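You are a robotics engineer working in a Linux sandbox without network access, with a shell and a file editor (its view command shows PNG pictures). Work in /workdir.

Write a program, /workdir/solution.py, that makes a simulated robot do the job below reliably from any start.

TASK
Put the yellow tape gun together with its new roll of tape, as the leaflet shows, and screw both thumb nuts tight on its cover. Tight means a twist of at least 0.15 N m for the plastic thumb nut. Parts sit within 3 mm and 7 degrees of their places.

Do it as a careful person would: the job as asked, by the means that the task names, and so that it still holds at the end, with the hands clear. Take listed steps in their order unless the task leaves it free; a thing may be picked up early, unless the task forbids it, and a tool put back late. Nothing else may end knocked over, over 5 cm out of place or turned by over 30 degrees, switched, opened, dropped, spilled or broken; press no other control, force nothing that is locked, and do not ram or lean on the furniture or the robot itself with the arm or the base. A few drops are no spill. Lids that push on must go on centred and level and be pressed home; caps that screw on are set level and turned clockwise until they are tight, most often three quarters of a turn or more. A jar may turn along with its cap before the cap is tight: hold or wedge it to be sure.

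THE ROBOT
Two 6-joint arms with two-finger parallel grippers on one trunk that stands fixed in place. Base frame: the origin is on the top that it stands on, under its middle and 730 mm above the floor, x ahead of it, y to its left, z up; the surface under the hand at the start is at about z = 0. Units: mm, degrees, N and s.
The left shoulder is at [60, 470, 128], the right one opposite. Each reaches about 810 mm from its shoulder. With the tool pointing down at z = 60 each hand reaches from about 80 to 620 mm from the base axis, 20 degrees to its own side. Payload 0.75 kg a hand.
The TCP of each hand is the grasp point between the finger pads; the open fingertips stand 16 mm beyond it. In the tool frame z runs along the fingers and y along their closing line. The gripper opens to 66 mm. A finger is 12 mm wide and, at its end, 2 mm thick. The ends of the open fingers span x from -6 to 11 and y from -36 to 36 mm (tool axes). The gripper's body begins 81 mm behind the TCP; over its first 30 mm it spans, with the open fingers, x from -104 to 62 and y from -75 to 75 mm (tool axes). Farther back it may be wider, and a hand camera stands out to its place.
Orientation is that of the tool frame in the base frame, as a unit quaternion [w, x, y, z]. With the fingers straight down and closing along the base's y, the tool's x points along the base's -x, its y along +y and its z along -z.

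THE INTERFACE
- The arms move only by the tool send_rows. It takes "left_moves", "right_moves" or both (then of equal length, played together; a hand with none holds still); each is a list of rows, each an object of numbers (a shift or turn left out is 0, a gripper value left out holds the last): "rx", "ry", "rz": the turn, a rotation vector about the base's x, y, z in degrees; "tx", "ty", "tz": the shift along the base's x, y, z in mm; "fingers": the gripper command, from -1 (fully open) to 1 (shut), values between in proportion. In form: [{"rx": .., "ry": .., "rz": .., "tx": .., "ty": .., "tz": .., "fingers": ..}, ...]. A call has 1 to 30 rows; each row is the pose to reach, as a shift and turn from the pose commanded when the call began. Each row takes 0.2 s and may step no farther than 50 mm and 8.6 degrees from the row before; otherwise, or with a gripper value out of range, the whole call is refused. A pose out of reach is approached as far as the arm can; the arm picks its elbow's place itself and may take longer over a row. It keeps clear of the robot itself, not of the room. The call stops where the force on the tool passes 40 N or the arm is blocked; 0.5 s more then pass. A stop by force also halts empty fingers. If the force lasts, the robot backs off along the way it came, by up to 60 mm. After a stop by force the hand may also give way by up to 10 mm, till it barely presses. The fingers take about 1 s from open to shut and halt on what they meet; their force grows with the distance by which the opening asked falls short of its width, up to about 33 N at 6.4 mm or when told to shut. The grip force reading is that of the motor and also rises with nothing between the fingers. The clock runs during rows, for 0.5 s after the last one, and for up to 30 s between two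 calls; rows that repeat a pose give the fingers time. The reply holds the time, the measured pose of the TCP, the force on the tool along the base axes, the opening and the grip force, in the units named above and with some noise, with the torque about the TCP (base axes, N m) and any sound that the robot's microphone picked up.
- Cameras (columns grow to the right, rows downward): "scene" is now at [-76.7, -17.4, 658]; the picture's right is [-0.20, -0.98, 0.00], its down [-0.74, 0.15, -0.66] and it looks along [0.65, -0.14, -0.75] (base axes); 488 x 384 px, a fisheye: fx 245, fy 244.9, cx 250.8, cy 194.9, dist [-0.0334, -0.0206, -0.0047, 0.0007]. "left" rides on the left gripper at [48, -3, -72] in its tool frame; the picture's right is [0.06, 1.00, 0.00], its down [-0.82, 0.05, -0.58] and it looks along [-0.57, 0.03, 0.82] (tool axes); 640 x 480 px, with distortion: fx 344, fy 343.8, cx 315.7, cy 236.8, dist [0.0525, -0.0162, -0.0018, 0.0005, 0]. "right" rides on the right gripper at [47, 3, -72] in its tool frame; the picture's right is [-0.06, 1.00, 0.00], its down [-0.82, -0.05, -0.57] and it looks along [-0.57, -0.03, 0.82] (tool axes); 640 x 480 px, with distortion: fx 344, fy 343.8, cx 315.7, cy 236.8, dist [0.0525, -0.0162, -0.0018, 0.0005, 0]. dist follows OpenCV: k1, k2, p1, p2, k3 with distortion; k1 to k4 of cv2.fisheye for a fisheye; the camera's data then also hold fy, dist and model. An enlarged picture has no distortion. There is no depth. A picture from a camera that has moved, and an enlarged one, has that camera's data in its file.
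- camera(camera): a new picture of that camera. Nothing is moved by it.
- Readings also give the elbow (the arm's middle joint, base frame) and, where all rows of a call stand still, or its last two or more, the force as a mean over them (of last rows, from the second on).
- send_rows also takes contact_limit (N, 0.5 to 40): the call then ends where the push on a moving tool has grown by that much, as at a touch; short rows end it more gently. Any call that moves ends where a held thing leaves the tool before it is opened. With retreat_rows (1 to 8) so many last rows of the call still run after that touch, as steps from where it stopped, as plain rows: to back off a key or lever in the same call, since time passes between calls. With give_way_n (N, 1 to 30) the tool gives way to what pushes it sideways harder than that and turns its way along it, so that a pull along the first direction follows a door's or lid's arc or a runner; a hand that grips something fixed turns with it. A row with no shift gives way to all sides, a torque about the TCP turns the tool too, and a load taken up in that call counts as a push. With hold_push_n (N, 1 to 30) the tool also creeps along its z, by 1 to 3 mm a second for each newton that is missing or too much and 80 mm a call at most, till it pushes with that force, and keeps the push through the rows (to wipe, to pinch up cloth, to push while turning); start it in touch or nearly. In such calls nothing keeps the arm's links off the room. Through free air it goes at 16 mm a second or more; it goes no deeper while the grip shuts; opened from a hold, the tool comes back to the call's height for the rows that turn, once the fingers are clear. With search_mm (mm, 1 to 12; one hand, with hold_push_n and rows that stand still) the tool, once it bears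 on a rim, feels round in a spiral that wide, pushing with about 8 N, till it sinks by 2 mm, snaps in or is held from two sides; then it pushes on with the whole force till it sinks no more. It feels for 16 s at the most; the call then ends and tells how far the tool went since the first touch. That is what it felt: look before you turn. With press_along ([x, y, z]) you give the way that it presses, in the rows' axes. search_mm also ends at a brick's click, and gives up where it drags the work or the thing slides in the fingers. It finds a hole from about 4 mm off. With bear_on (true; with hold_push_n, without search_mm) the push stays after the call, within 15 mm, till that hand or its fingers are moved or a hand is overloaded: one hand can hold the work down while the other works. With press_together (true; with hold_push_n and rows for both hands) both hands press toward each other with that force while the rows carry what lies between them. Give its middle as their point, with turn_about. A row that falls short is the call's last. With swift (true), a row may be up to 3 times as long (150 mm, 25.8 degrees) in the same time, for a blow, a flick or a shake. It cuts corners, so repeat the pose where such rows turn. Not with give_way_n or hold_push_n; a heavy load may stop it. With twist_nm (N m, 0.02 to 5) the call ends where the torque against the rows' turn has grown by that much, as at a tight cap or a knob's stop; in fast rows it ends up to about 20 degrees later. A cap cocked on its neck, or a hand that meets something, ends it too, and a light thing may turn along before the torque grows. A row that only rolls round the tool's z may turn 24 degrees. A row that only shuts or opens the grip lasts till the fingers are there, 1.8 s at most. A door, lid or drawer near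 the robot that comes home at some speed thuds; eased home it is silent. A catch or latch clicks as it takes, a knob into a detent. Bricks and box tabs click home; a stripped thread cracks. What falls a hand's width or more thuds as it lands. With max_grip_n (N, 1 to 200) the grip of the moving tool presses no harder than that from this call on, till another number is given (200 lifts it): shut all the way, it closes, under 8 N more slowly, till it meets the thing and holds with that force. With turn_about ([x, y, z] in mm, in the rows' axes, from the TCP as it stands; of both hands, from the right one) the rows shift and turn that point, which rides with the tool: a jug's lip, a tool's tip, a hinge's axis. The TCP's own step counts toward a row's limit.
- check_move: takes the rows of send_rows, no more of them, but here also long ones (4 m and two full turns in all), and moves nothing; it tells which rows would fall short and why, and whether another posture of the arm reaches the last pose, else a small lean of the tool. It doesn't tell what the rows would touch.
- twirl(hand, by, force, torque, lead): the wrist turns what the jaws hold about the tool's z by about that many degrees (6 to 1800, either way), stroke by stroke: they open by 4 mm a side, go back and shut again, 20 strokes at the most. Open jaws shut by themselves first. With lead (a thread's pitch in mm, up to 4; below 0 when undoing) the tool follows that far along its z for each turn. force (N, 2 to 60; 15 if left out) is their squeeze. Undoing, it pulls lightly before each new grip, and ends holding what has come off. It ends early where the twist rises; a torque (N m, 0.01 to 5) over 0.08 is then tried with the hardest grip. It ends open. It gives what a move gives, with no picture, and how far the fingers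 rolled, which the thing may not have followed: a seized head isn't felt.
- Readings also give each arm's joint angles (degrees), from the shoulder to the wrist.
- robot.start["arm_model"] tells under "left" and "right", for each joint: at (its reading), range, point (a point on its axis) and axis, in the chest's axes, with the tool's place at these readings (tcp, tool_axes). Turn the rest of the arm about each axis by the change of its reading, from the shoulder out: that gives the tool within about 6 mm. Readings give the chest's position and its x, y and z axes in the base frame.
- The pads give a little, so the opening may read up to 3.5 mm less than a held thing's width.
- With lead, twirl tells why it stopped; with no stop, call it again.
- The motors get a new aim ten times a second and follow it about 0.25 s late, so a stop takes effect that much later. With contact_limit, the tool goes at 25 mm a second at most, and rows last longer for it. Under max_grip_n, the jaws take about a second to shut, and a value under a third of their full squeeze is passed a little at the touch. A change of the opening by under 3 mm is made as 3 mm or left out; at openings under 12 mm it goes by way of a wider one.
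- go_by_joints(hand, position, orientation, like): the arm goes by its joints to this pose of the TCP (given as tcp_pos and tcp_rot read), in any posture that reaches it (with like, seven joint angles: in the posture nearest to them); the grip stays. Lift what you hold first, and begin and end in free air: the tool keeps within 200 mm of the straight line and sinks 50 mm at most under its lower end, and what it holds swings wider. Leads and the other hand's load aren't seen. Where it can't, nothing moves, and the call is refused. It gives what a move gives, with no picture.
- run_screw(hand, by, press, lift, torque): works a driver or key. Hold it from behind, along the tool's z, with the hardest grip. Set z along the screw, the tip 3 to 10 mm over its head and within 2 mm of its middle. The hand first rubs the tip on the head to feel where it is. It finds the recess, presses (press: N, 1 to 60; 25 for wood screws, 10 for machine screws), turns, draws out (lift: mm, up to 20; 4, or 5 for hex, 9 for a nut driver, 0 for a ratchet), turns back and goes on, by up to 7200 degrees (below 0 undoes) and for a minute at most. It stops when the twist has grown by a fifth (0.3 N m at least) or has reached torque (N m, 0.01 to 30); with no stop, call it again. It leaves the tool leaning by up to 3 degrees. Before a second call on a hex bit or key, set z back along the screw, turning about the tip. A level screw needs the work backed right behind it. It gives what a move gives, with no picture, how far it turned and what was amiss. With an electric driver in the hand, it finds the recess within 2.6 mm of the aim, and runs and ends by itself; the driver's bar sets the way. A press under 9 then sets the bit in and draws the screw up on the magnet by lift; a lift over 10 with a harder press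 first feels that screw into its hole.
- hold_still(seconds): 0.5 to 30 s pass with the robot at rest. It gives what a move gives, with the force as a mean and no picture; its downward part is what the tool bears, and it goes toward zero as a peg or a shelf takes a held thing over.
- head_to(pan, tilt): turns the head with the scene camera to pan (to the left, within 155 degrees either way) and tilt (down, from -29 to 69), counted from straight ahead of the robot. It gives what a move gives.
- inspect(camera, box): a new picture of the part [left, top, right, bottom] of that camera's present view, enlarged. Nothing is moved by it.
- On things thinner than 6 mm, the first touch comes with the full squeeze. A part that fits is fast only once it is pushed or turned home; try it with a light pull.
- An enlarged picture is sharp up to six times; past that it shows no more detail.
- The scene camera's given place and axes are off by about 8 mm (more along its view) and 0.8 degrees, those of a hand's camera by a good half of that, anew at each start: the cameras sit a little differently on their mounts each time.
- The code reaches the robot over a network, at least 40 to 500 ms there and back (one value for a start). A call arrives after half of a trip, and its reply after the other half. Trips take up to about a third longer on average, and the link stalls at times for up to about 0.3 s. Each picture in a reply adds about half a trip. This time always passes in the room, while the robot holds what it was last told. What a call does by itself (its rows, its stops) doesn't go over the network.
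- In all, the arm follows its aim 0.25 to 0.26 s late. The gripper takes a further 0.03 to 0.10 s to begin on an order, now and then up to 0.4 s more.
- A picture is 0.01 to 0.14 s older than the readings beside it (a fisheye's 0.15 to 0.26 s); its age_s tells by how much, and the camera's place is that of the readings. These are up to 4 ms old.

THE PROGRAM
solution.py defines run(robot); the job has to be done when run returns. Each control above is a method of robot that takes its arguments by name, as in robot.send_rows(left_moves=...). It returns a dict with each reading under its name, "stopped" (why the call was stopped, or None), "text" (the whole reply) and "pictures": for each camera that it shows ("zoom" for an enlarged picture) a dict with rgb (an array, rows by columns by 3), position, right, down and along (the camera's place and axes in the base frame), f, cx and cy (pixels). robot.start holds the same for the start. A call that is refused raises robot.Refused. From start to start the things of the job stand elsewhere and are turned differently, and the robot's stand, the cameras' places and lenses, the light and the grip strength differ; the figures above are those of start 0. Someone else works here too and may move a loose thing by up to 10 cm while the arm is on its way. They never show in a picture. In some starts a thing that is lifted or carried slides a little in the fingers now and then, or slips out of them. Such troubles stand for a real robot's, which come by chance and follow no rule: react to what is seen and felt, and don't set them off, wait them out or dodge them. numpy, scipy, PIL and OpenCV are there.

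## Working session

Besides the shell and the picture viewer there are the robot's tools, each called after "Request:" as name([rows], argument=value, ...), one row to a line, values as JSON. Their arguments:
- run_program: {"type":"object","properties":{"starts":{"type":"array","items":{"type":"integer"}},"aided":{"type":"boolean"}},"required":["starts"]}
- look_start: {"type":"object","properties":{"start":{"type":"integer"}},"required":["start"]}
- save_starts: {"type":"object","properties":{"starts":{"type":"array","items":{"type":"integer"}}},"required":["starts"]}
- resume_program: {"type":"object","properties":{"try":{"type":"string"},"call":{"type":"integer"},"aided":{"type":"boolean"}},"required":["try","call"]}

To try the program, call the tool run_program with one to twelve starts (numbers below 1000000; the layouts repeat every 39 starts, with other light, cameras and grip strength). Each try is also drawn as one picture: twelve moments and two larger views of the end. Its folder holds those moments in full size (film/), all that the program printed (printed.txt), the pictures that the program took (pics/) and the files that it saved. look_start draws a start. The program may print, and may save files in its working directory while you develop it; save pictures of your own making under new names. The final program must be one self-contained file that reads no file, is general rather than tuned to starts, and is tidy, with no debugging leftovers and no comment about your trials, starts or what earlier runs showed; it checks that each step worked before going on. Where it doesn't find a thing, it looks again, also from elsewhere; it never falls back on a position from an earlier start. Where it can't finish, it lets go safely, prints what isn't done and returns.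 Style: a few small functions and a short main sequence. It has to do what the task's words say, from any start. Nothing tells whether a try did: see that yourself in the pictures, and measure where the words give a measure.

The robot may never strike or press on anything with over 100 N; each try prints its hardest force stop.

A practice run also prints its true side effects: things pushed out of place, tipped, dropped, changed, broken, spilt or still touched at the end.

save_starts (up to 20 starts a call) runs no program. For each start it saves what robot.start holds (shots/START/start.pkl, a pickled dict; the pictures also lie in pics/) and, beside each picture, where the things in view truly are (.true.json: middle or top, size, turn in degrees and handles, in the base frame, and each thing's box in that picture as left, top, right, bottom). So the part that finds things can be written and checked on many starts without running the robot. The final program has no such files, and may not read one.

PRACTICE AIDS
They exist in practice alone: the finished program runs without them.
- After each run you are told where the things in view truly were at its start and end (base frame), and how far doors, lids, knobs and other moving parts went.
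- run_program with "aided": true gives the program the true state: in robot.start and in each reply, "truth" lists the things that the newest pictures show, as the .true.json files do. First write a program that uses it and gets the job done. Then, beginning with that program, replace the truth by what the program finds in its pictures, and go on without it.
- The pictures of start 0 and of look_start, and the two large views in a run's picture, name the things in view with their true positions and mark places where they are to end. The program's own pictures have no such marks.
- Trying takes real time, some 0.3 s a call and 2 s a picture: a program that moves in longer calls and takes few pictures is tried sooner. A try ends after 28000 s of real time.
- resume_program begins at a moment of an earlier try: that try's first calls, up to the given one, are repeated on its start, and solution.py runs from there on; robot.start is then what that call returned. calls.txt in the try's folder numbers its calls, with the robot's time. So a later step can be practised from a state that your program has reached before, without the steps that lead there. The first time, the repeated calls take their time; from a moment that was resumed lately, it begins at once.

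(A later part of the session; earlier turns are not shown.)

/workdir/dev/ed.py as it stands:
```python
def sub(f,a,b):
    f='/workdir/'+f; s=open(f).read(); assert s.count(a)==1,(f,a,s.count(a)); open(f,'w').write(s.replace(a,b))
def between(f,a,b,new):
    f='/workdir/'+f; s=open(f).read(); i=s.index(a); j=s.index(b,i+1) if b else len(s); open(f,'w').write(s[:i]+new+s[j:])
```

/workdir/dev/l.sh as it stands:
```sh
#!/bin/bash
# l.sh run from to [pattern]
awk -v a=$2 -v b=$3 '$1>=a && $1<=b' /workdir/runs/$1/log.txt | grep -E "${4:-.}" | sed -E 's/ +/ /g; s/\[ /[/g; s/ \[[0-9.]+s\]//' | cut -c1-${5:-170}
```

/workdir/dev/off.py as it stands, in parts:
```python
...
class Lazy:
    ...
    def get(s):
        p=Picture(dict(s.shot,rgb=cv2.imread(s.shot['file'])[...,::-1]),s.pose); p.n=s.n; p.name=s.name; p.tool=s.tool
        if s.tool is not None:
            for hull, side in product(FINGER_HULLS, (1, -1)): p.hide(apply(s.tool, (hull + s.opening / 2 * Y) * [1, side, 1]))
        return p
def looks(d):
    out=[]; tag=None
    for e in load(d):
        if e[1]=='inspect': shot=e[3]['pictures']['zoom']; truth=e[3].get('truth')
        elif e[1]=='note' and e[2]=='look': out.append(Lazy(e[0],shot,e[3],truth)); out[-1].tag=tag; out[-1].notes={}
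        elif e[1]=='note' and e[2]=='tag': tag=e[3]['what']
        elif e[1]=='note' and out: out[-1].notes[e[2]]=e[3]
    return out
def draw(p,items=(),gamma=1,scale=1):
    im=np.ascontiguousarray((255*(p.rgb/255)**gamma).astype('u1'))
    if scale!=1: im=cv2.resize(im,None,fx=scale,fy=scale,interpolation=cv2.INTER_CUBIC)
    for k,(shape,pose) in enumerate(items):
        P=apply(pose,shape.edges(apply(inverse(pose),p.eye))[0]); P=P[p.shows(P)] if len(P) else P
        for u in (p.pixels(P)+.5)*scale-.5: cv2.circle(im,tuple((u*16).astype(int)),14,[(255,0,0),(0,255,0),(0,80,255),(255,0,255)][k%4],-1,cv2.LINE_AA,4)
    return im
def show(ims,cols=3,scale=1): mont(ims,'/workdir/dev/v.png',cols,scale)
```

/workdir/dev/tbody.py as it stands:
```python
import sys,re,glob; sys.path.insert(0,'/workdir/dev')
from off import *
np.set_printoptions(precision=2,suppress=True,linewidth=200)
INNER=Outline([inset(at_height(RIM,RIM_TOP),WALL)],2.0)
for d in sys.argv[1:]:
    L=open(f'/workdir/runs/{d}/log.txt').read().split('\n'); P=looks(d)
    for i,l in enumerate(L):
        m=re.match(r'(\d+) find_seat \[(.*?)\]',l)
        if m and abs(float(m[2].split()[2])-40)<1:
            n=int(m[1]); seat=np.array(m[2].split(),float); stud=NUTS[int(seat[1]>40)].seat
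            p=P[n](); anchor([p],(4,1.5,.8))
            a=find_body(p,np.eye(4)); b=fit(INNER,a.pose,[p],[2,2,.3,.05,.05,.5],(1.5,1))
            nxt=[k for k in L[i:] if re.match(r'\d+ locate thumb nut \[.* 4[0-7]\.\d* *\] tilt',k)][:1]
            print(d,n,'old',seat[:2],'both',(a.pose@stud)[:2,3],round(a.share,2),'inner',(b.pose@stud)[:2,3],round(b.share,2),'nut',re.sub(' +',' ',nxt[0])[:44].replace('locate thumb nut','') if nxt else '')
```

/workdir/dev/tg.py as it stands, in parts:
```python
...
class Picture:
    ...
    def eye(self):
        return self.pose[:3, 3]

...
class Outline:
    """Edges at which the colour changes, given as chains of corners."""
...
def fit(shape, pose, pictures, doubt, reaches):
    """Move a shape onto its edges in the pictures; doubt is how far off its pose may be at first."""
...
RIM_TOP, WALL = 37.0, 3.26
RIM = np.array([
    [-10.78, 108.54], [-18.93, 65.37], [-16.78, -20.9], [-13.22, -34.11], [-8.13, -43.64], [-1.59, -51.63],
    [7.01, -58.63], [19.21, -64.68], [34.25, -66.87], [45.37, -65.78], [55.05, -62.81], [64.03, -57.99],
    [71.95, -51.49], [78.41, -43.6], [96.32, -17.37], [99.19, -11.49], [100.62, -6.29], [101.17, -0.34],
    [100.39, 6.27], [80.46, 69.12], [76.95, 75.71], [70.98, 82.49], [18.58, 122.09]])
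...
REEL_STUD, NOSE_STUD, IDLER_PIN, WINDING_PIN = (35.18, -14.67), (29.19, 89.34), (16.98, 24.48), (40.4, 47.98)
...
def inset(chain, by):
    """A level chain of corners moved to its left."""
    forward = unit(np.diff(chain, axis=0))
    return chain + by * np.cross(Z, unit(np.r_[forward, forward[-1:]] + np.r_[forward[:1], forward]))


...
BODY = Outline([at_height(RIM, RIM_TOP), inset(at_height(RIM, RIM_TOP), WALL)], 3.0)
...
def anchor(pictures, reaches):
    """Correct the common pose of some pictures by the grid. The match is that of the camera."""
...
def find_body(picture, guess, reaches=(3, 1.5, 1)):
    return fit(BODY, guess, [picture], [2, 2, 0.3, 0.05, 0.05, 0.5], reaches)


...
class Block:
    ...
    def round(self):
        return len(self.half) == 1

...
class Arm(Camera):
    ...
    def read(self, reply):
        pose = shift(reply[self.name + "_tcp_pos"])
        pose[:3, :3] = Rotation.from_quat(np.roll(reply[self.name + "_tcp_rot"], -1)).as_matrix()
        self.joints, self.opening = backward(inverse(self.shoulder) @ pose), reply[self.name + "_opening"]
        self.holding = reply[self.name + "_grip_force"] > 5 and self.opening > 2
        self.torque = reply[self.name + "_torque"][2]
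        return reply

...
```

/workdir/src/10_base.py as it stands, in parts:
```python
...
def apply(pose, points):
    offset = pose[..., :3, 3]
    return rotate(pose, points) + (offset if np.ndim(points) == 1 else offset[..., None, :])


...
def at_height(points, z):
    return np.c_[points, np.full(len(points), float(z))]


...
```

```bash
cd /workdir; sed -i 's|P=looks(d)|P={k.n:k.get for k in looks("/workdir/runs/"+d)}|' dev/tbody.py; cat >> dev/tbody.py <<'E'
            if len(ims)<3 and seat[1]>40 and d not in seen: seen.append(d); ims.append(draw(p,[(BODY,a.pose)]))
show(ims,3,0.6)
E
sed -i 's/^INNER=/ims=[];seen=[]\nINNER=/' dev/tbody.py; python3 dev/tbody.py 024_start27 024_start33 024_start22 023_start0 023_start5 021_start5 021_start10
```

```text
024_start27 468 old [ 34.4  -14.67] both [ 34.26 -14.3 ] 0.95 inner [ 34.15 -14.27] 0.98 nut 475  [ 34.44 -14.49 45.97] t
024_start27 483 old [ 34.41 -14.6 ] both [ 34.32 -14.82] 0.96 inner [ 34.22 -14.88] 0.99 nut 489  [ 34.64 -14.91 46.75] t
024_start27 597 old [28.35 89.44] both [30.94 89.2 ] 0.87 inner [31.08 89.29] 0.84 nut 1135  [28.74 90.89 45.92] ti
024_start27 695 old [28.38 89.3 ] both [30.99 89.08] 0.85 inner [31.13 89.14] 0.85 nut 1135  [28.74 90.89 45.92] ti
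024_start27 794 old [28.39 89.54] both [31.18 89.03] 0.89 inner [31.14 89.06] 0.99 nut 1135  [28.74 90.89 45.92] ti
024_start27 902 old [28.5  89.43] both [31.24 88.99] 0.87 inner [31.19 89.02] 0.99 nut 1135  [28.74 90.89 45.92] ti
024_start27 1003 old [28.55 89.25] both [30.78 88.93] 0.85 inner [30.9  89.01] 0.82 nut 1135  [28.74 90.89 45.92] ti
024_start27 1098 old [28.34 89.34] both [28.85 90.98] 0.89 inner [28.82 91.02] 0.98 nut 1135  [28.74 90.89 45.92] ti
024_start27 1143 old [28.53 88.65] both [28.5  90.98] 0.9 inner [28.48 91.11] 0.89 nut 1149  [29.15 91.04 47.26] ti
024_start33 465 old [ 34.54 -14.92] both [ 34.56 -14.82] 0.92 inner [ 34.42 -14.77] 0.97 nut 471  [ 34.29 -14.65 47.74] t
024_start33 479 old [ 34.49 -14.92] both [ 34.36 -14.78] 0.96 inner [ 34.34 -14.77] 0.95 nut 485  [ 34.37 -14.88 46. ] ti
024_start33 582 old [27.98 89.06] both [30.45 88.98] 0.7 inner [31.15 88.53] 0.94 nut 1255  [28.39 89.34 46.14] ti
024_start33 685 old [28.12 89.21] both [30.74 88.9 ] 0.71 inner [31.3  88.51] 0.99 nut 1255  [28.39 89.34 46.14] ti
024_start33 787 old [27.98 89.29] both [30.6  88.99] 0.7 inner [31.29 88.52] 0.97 nut 1255  [28.39 89.34 46.14] ti
024_start33 883 old [28.02 89.25] both [30.66 88.89] 0.72 inner [31.31 88.48] 0.94 nut 1255  [28.39 89.34 46.14] ti
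024_start33 997 old [27.95 89.32] both [28.49 90.96] 0.13 inner [27.77 92.53] 0.14 nut 1255  [28.39 89.34 46.14] ti
024_start33 1118 old [27.99 89.24] both [28.59 91.93] 0.16 inner [28.76 93.02] 0.15 nut 1255  [28.39 89.34 46.14] ti
024_start33 1225 old [28.21 89.25] both [27.55 93.47] 0.2 inner [27.76 94.71] 0.26 nut 1255  [28.39 89.34 46.14] ti
024_start33 1263 old [27.96 89.22] both [28.49 89.43] 0.96 inner [28.4  89.38] 0.96 nut 1269  [28.23 89.4 46.12] til
024_start22 471 old [ 34.77 -15.73] both [ 33.92 -14.82] 0.53 inner [ 34.79 -14.63] 0.68 nut 481  [ 34.12 -15.6 46.75] ti
024_start22 489 old [ 34.7  -15.31] both [ 34.48 -15.31] 0.58 inner [ 34.56 -14.91] 0.73 nut 495  [ 34.75 -15.8 46.47] ti
024_start22 599 old [28.11 88.49] both [29.55 89.2 ] 0.67 inner [28.5  89.72] 0.56 nut 623  [27.64 87.55 46.46] til
024_start22 631 old [28.33 88.16] both [30.89 89.92] 0.49 inner [31.45 88.47] 0.86 nut 637  [31.47 88.31 46.64] til
023_start0 767 old [ 35.31 -15.65] both [ 35.4  -15.62] 0.78 inner [ 35.41 -15.59] 0.98 nut 777  [ 34.98 -15.6 47.52] ti
023_start0 877 old [29.31 87.93] both [28.73 88.42] 0.67 inner [28.45 88.54] 0.84 nut 893  [28.55 88.67 47.83] til
023_start0 903 old [ 35.54 -15.7 ] both [ 34.54 -14.61] 0.86 inner [ 34.8  -14.54] 0.95 nut 909  [ 34.46 -14.24 45.99] t
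023_start0 1013 old [29.37 88.09] both [31.32 88.55] 0.91 inner [31.32 88.64] 0.96 nut 1019  [31.9 87.51 46.48] til
023_start0 1136 old [29.51 88.2 ] both [29.55 90.47] 0.87 inner [29.56 90.54] 0.93 nut 1142  [30.04 90.12 40.51] ti
023_start5 695 old [ 35.21 -15.39] both [ 35.55 -14.01] 0.3 inner [ 36.26 -14.1 ] 0.39 nut 701  [ 35.25 -15.33 45.8 ] t
023_start5 730 old [28.87 88.47] both [28.43 89.14] 0.63 inner [28.44 88.74] 0.79 nut 738  [29.47 89.14 45.74] til
023_start5 746 old [ 35.54 -15.39] both [ 35.28 -15.02] 0.85 inner [ 35.3  -14.98] 0.94 nut 752  [ 35.29 -14.93 46.55] t
023_start5 849 old [28.65 88.42] both [31.1  88.84] 0.7 inner [31.16 88.49] 0.93 nut 855  [30.96 88.92 46.1 ] til
021_start5 522 old [ 35.59 -13.83] both [ 33.81 -15.11] 0.47 inner [ 33.73 -14.98] 0.66 nut 531  [ 35.83 -13.44 46.19] t
021_start5 556 old [28.83 89.93] both [28.79 90.62] 0.86 inner [28.64 90.16] 0.91 nut 569  [28.59 90.6 47.36] tilt
021_start5 579 old [ 35.95 -13.98] both [ 35.55 -13.15] 0.91 inner [ 35.54 -13.18] 0.95 nut 584  [ 35.62 -13.22 46.85] t
021_start10 715 old [ 34.62 -15.47] both [ 34.31 -15.5 ] 0.9 inner [ 34.35 -15.52] 0.99 nut 737  [ 34.99 -15.44 46.05] t
021_start10 765 old [28.48 88.79] both [28.48 88.83] 0.94 inner [28.48 88.91] 0.99 nut 770  [28.82 90.04 45.61] til
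021_start10 778 old [ 35.53 -16.42] both [ 34.89 -14.27] 0.91 inner [ 34.93 -14.36] 0.96 nut 783  [ 34.9 -14.4 46.24] til
021_start10 854 old [28.18 88.31] both [30.97 88.6 ] 0.78 inner [31.5  88.27] 0.83 nut 859  [31.24 88.14 46.01] til
```

View /workdir/dev/v.png

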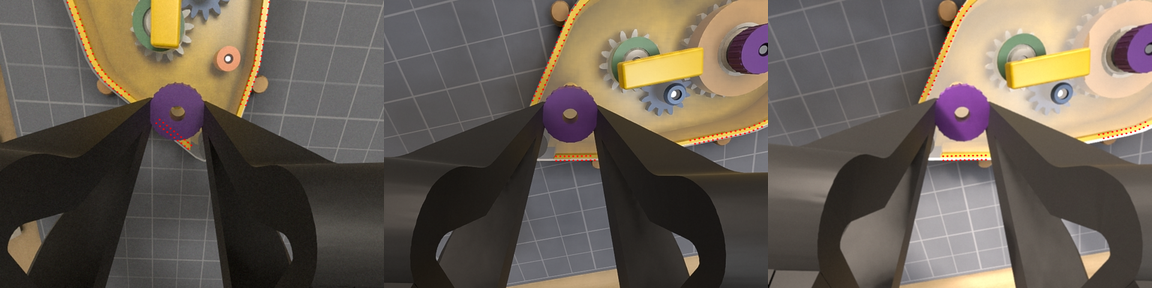

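```bash
cd /workdir; cat > dev/tbody2.py <<'E'
import sys,re,glob; sys.path.insert(0,'/workdir/dev')
from off import *
np.set_printoptions(precision=1,suppress=True,linewidth=200)
INNER=Outline([inset(at_height(RIM,RIM_TOP),WALL)],2.0)
S=np.array([[*REEL_STUD,40],[*NOSE_STUD,40]]); f=lambda P:(apply(P,S)-S)[:,:2].ravel()[:3]
ims=[]; E=[]
for d in sys.argv[1:]:
    L=open(f'/workdir/runs/{d}/log.txt').read().split('\n'); P={k.n:k for k in looks("/workdir/runs/"+d)}; h=None
    for i,l in enumerate(L):
        m=re.match(r'(\d+) follow_board',l)
        if m:
            n=int(m[1]); ps=[P[k].get() for k in(n-2,n-1,n)]
            for q in ps: q.pose=ps[-1].pose
            anchor(ps,(6,3,1.5)); anchor(ps[:1],(1.5,1)); h=find_body(ps[0],np.eye(4),(4,3,2,1.5,1)); 
        m=re.match(r'(\d+) find_seat \[(.*?)\]',l)
        if m and h is not None:
            n=int(m[1]); z=float(m[2].split()[2])
            p=P[n].get(); g=anchor([p],(4,1.5,.8))
            a=find_body(p,h.pose,(1.5,1)); b=fit(INNER,h.pose,[p],[2,2,.3,.05,.05,.5],(1.5,1))
            if z>39: print(d[-7:],n,'head',f(h.pose),round(h.share,2),'both',f(a.pose),round(a.share,2),'inner',f(b.pose),round(b.share,2),g.count)
            else: E.append(np.r_[f(h.pose)-f(a.pose),h.share,a.share])
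            if z>39 and len(ims)<1: ims.append(draw(ps[0],[(BODY,h.pose)]))
            h=None
np.set_printoptions(precision=2); print(np.mean(E,0),np.std(E,0),np.min(E,0),np.max(E,0)); show(ims,1,1)
E
python3 dev/tbody2.py 024_start27 024_start33 024_start22 023_start0 023_start5 021_start5 021_start10
```

```text
start27 468 head [-0.7  0.3 -0.7] 0.87 both [-0.9  0.4 -1. ] 0.95 inner [-1.   0.4 -0.9] 0.98 68
start27 597 head [ 0.6 -0.3  2. ] 0.92 both [ 0.5 -0.2  1.8] 0.88 inner [ 0.5 -0.1  1.9] 0.84 162
start27 695 head [ 0.6 -0.4  2. ] 0.9 both [ 0.5 -0.3  1.8] 0.86 inner [ 0.5 -0.3  1.9] 0.85 162
start27 794 head [ 0.6 -0.6  2. ] 0.89 both [ 0.5 -0.4  2. ] 0.89 inner [ 0.4 -0.4  1.9] 0.99 163
start27 902 head [ 0.6 -0.6  2. ] 0.91 both [ 0.5 -0.4  2.1] 0.88 inner [ 0.4 -0.4  2. ] 0.99 169
start27 1003 head [ 0.5 -0.5  1.8] 0.91 both [ 0.5 -0.4  1.6] 0.85 inner [ 0.5 -0.4  1.7] 0.82 165
start27 1098 head [-0.1  1.5 -0.3] 0.89 both [-0.2  1.7 -0.3] 0.89 inner [-0.2  1.7 -0.4] 0.98 169
start33 465 head [-0.5 -0.1 -0.9] 0.94 both [-0.6 -0.1 -0.9] 0.91 inner [-0.8 -0.1 -0.9] 0.97 65
start33 582 head [ 0.4 -1.   1.9] 0.94 both [ 0.4 -0.8  1.9] 0.7 inner [ 0.4 -0.9  1.9] 0.94 133
start33 685 head [ 0.4 -1.   2.1] 0.94 both [ 0.4 -0.8  2.1] 0.75 inner [ 0.5 -0.9  2.1] 0.99 137
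start33 787 head [ 0.4 -1.1  2.1] 0.93 both [ 0.4 -0.8  2.1] 0.71 inner [ 0.5 -0.9  2.1] 0.97 133
start33 883 head [ 0.4 -1.   2.1] 0.94 both [ 0.4 -0.8  2. ] 0.72 inner [ 0.5 -0.9  2.1] 0.94 137Traceback (most recent call last):
  File "/workdir/dev/tbody2.py", line 12, in <module>
    n=int(m[1]); ps=[P[k].get() for k in(n-2,n-1,n)]
                     ~^^^
KeyError: 974
```

View /workdir/dev/v.png

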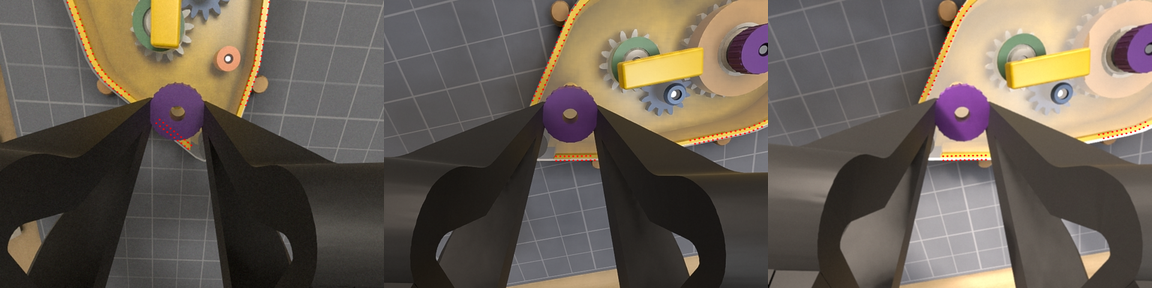

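```bash
cd /workdir; python3 - <<'E'
import sys; sys.path.insert(0,'dev')
from ed import *
sub('dev/tbody2.py',"for k in(n-2,n-1,n)]","for k in(n-2,n-1,n) if k in P]")
sub('dev/tbody2.py',"if z>39 and len(ims)<1:","if z>39 and len(ims)<2 and len(ps)==1:")
sub('dev/tbody2.py',"show(ims,1,1)","show(ims,2,1)")
E
python3 dev/tbody2.py 024_start33 024_start22 023_start0 023_start5 021_start5 021_start10 | tail -n +6; dev/l.sh 024_start33 885 975 "dip|locate" 90 | awk 'NR%3==0'
```

```text
start33 997 head [0.5 2.2 0.7] 0.12 both [0.8 1.5 1.2] 0.11 inner [1.1 2.3 0.8] 0.1 113
start33 1118 head [ 1.8 -0.9  0.8] 0.11 both [ 0.8  1.9 -0.8] 0.14 inner [ 1.2 -0.6  0.3] 0.08 121
start33 1225 head [-1.2  3.4  0. ] 0.16 both [-1.9  4.4 -0.6] 0.23 inner [-3.   5.3 -1.4] 0.23 117
start22 471 head [-1.2 -0.6 -1.5] 0.72 both [-1.2 -0.8 -1.9] 0.66 inner [-0.3 -0.6 -0.9] 0.74 88
start22 599 head [-0.3 -0.8  1.3] 0.72 both [ 0.7 -1.2  1.9] 0.8 inner [ 0.5 -1.2  1.8] 0.92 134
_start0 767 head [ 0.1 -0.9 -0.1] 0.96 both [ 0.2 -0.9 -0.1] 0.78 inner [ 0.2 -0.9 -0.2] 0.98 101
_start0 877 head [-0.5 -0.9 -0.8] 0.97 both [-0.3 -0.8 -0.8] 0.64 inner [-0.5 -0.8 -0.7] 0.84 154
_start5 695 head [-0.6 -0.2 -1.3] 0.89 both [-0.3 -0.1 -1. ] 0.87 inner [-0.4 -0.1 -0.9] 0.95 232
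_start5 730 head [-0.3 -0.9 -1. ] 0.89 both [-0.4 -0.4 -0.8] 0.68 inner [ 0.2 -1.2 -0.9] 0.79 113
_start5 522 head [ 0.4  1.  -0.7] 0.91 both [-0.7  0.4 -2.7] 0.55 inner [ 0.8  1.2 -2.7] 0.79 92
_start5 556 head [ 0.5  1.1 -0.6] 0.86 both [ 0.7  1.3 -0.4] 0.81 inner [ 0.9  0.9 -0.5] 0.92 126
start10 715 head [-1.2 -0.7 -1.4] 0.9 both [-0.9 -0.8 -1. ] 0.9 inner [-0.9 -0.8 -1.1] 0.98 119
start10 765 head [-0.7 -0.4 -1.1] 0.9 both [-0.4 -0.6 -0.7] 0.92 inner [-0.4 -0.5 -0.7] 0.99 149
[0.1  0.01 0.12 0.97 0.9 ] [0.05 0.1  0.08 0.   0.1 ] [-0.05 -0.3  -0.11  0.96  0.58] [0.23 0.35 0.31 0.98 1.  ]
893 dip at [28.45 89.34 49.64] wanted z 44.4
899 dip at [27.81 89.07 49.89] wanted z 45.9
902 locate thumb nut [28.37 88.75 50.39] tilt 1.6 share 0.75 62 from guess [0.11 0.23 0.37
909 locate thumb nut [28.31 88.63 50.2 ] tilt 2.3 share 0.78 64 from guess [0.01 0.27 0.19
913 locate thumb nut [28.1 87.3 68.51] tilt 3.4 share 0.7 56 from guess [-0.14 0.37 -0.01 
918 locate thumb nut [28.81 88.8 49.97] tilt 2.0 share 0.79 64 from guess [0.11 0.29 -0.05
922 locate thumb nut [29.09 87.47 69.27] tilt 1.1 share 0.8 66 from guess [-0.02 -0.02 0.0
926 locate thumb nut [27.49 88.85 50.56] tilt 4.2 share 0.68 53 from guess
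928 locate thumb nut [27.65 89.01 50.27] tilt 4.0 share 0.69 56 from guess
935 locate thumb nut [29.66 88.96 50.2 ] tilt 1.9 share 0.77 62 from guess [0.04 0.32 0.22
939 locate thumb nut [30.2 88.7 64.31] tilt 4.1 share 0.9 71 from guess [0.14 0.35 -0.89 3
963 dip at [29.14 91.39 56.11] wanted z 44.4
```

View /workdir/dev/v.png

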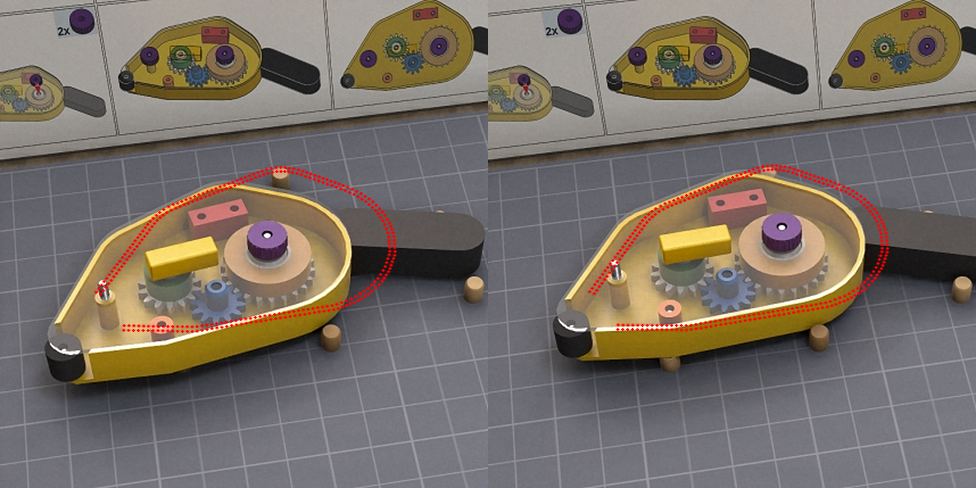

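```bash
cd /workdir; dev/l.sh 024_start33 931 976 "." 125 | grep -v in_hand
```

```text
931 left move [21. 91. 69.] err [-0.06 0.61 -0.57 0.08 -0.11 0.12] dq [-0.03 -0.06 0.23 0.19 -0.11 -0.23]
933 steer left [0.7 -0.55 4.44 -0.45 -0.25 -0.32]
934 dip at [29.62 88.64 49.97] wanted z 45.9
935 locate thumb nut [29.66 88.96 50.2 ] tilt 1.9 share 0.77 62 from guess [0.04 0.32 0.22 1.91 0.98 0.06]
936 dip at [30.55 88.42 48.86] wanted z 44.4
937 locate thumb nut [30.55 88.71 49.14] tilt 2.3 share 0.74 61 from guess [0. 0.29 0.29 2.08 1.61 0.13]
938 left move [24. 90. 83.] err [-0.41 -0.08 -1.65 0.1 0.3 0.05] dq [0.03 0.22 -0.11 -0.24 0.12 0.06]
939 locate thumb nut [30.2 88.7 64.31] tilt 4.1 share 0.9 71 from guess [0.14 0.35 -0.89 3.37 2.64 -0.8 ]
940 left move [21. 91. 70.] err [1.95 0.46 4.21 -0.42 -0.35 0.05] dq [0.17 -0.46 0.07 0.1 -0.16 0.06]
960 steer left [1.2 -0.11 9.07 -0.07 -0.3 0.11]
961 dip at [29.4 91.1 57.21] wanted z 45.9
962 locate thumb nut [28.83 91.25 56.5 ] tilt 4.1 share 0.99 73 from guess [-0.57 0.15 -0.71 0.61 4.36 0.19]
963 dip at [29.14 91.39 56.11] wanted z 44.4
964 locate thumb nut [29.01 91.5 56.21] tilt 4.6 share 0.96 71 from guess [-0.13 0.11 0.1 0.56 0.45 0.83]
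965 left move [22. 93. 91.] err [-1.23 0.11 -6.28 0.24 0.52 0.03] dq [0.01 0.46 0.32 -0.32 -0.32 -0.03]
966 left move [21. 93. 105.] err [-1.39 1.51 -6.13 0.63 0.35 -0.34] dq [-0.03 0.26 0.67 -0.03 -0.26 0.27]
968 left move [-130. 256. 105.] err [0.08 0.83 -0.51 0.1 0.12 -0.11] dq [0.13 0.04 0.06 -0.05 0.11 0.24]
969 left move [-147. 256. 49.] err [-1.39 1.07 -1.8 0.27 0.2 -0.08] dq [-0.09 0.14 0.23 -0.02 -0.04 0.01]
970 left move [-147. 256. 31.] err [-0.24 1.34 -0.4 0.27 0.57 0.01] dq [0.3 0.17 -0.09 -0.27 0.59 0.33]
971 fingers 27.6 27.6
972 left move [-146. 255. 60.] err [0.48 -0.97 2.44 -0.13 -0.27 0.11] dq [-0.13 -0.28 -0.24 0.25 0.16 -0.43]
973 fingers 66.0 65.7
974 left move [-130. 254. 145.] err [-0.32 0.58 1.93 0.01 0.07 0.23] dq [0.04 -0.24 -0.12 -0. 0.34 -0.29]
975 PRINT Trying again: the thumb nut does not go onto its pin.
975 STATE saved
976 follow_board [-346.55 64.62 0. ] [-433.67 62.13 629.27]
```

```bash
cd /workdir; python3 - <<'E'
import sys; sys.path.insert(0,'dev')
from ed import *
sub('dev/tbody2.py',"b=fit(INNER,h.pose,[p],[2,2,.3,.05,.05,.5],(1.5,1))","b=fit(BODY,h.pose,[p,ps[0]],[2,2,.3,.05,.05,.5],(3,2,1.5,1,1))")
sub('dev/tbody2.py',"if z>39 and len(ims)<2 and len(ps)==1: ims.append(draw(ps[0],[(BODY,h.pose)]))","if z>39 and len(ims)<2 and '22' in d: ims.append(draw(ps[0],[(BODY,b.pose)],scale=2)[250:800,100:900])")
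sub('dev/tbody2.py',"'inner'","'joint'")
E
python3 dev/tbody2.py 024_start22 023_start0 023_start5 021_start5 021_start10
```

```text
start22 471 head [-1.2 -0.6 -1.5] 0.72 both [-1.2 -0.8 -1.9] 0.66 joint [-1.3 -0.7 -1.6] 0.69 88
start22 599 head [-0.3 -0.8  1.3] 0.72 both [ 0.7 -1.2  1.9] 0.8 joint [-0.8 -0.6  0.9] 0.7 134
_start0 767 head [ 0.1 -0.9 -0.1] 0.96 both [ 0.2 -0.9 -0.1] 0.78 joint [ 0.2 -0.9 -0.1] 0.89 101
_start0 877 head [-0.5 -0.9 -0.8] 0.97 both [-0.3 -0.8 -0.8] 0.64 joint [-0.4 -0.9 -0.6] 0.91 154
_start5 695 head [-0.6 -0.2 -1.3] 0.89 both [-0.3 -0.1 -1. ] 0.87 joint [-0.3 -0.2 -1. ] 0.87 232
_start5 730 head [-0.3 -0.9 -1. ] 0.89 both [-0.4 -0.4 -0.8] 0.68 joint [-0.1 -0.9 -0.9] 0.78 113
_start5 522 head [ 0.4  1.  -0.7] 0.91 both [-0.7  0.4 -2.7] 0.55 joint [-0.2  1.  -1.5] 0.82 92
_start5 556 head [ 0.5  1.1 -0.6] 0.86 both [ 0.7  1.3 -0.4] 0.81 joint [ 0.7  1.1 -0.4] 0.84 126
start10 715 head [-1.2 -0.7 -1.4] 0.9 both [-0.9 -0.8 -1. ] 0.9 joint [-0.9 -0.8 -1.1] 0.89 119
start10 765 head [-0.7 -0.4 -1.1] 0.9 both [-0.4 -0.6 -0.7] 0.92 joint [-0.5 -0.5 -0.8] 0.9 149
[0.1  0.   0.12 0.97 0.9 ] [0.05 0.09 0.08 0.   0.09] [-0.05 -0.3  -0.11  0.96  0.59] [0.23 0.23 0.29 0.98 1.  ]
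```

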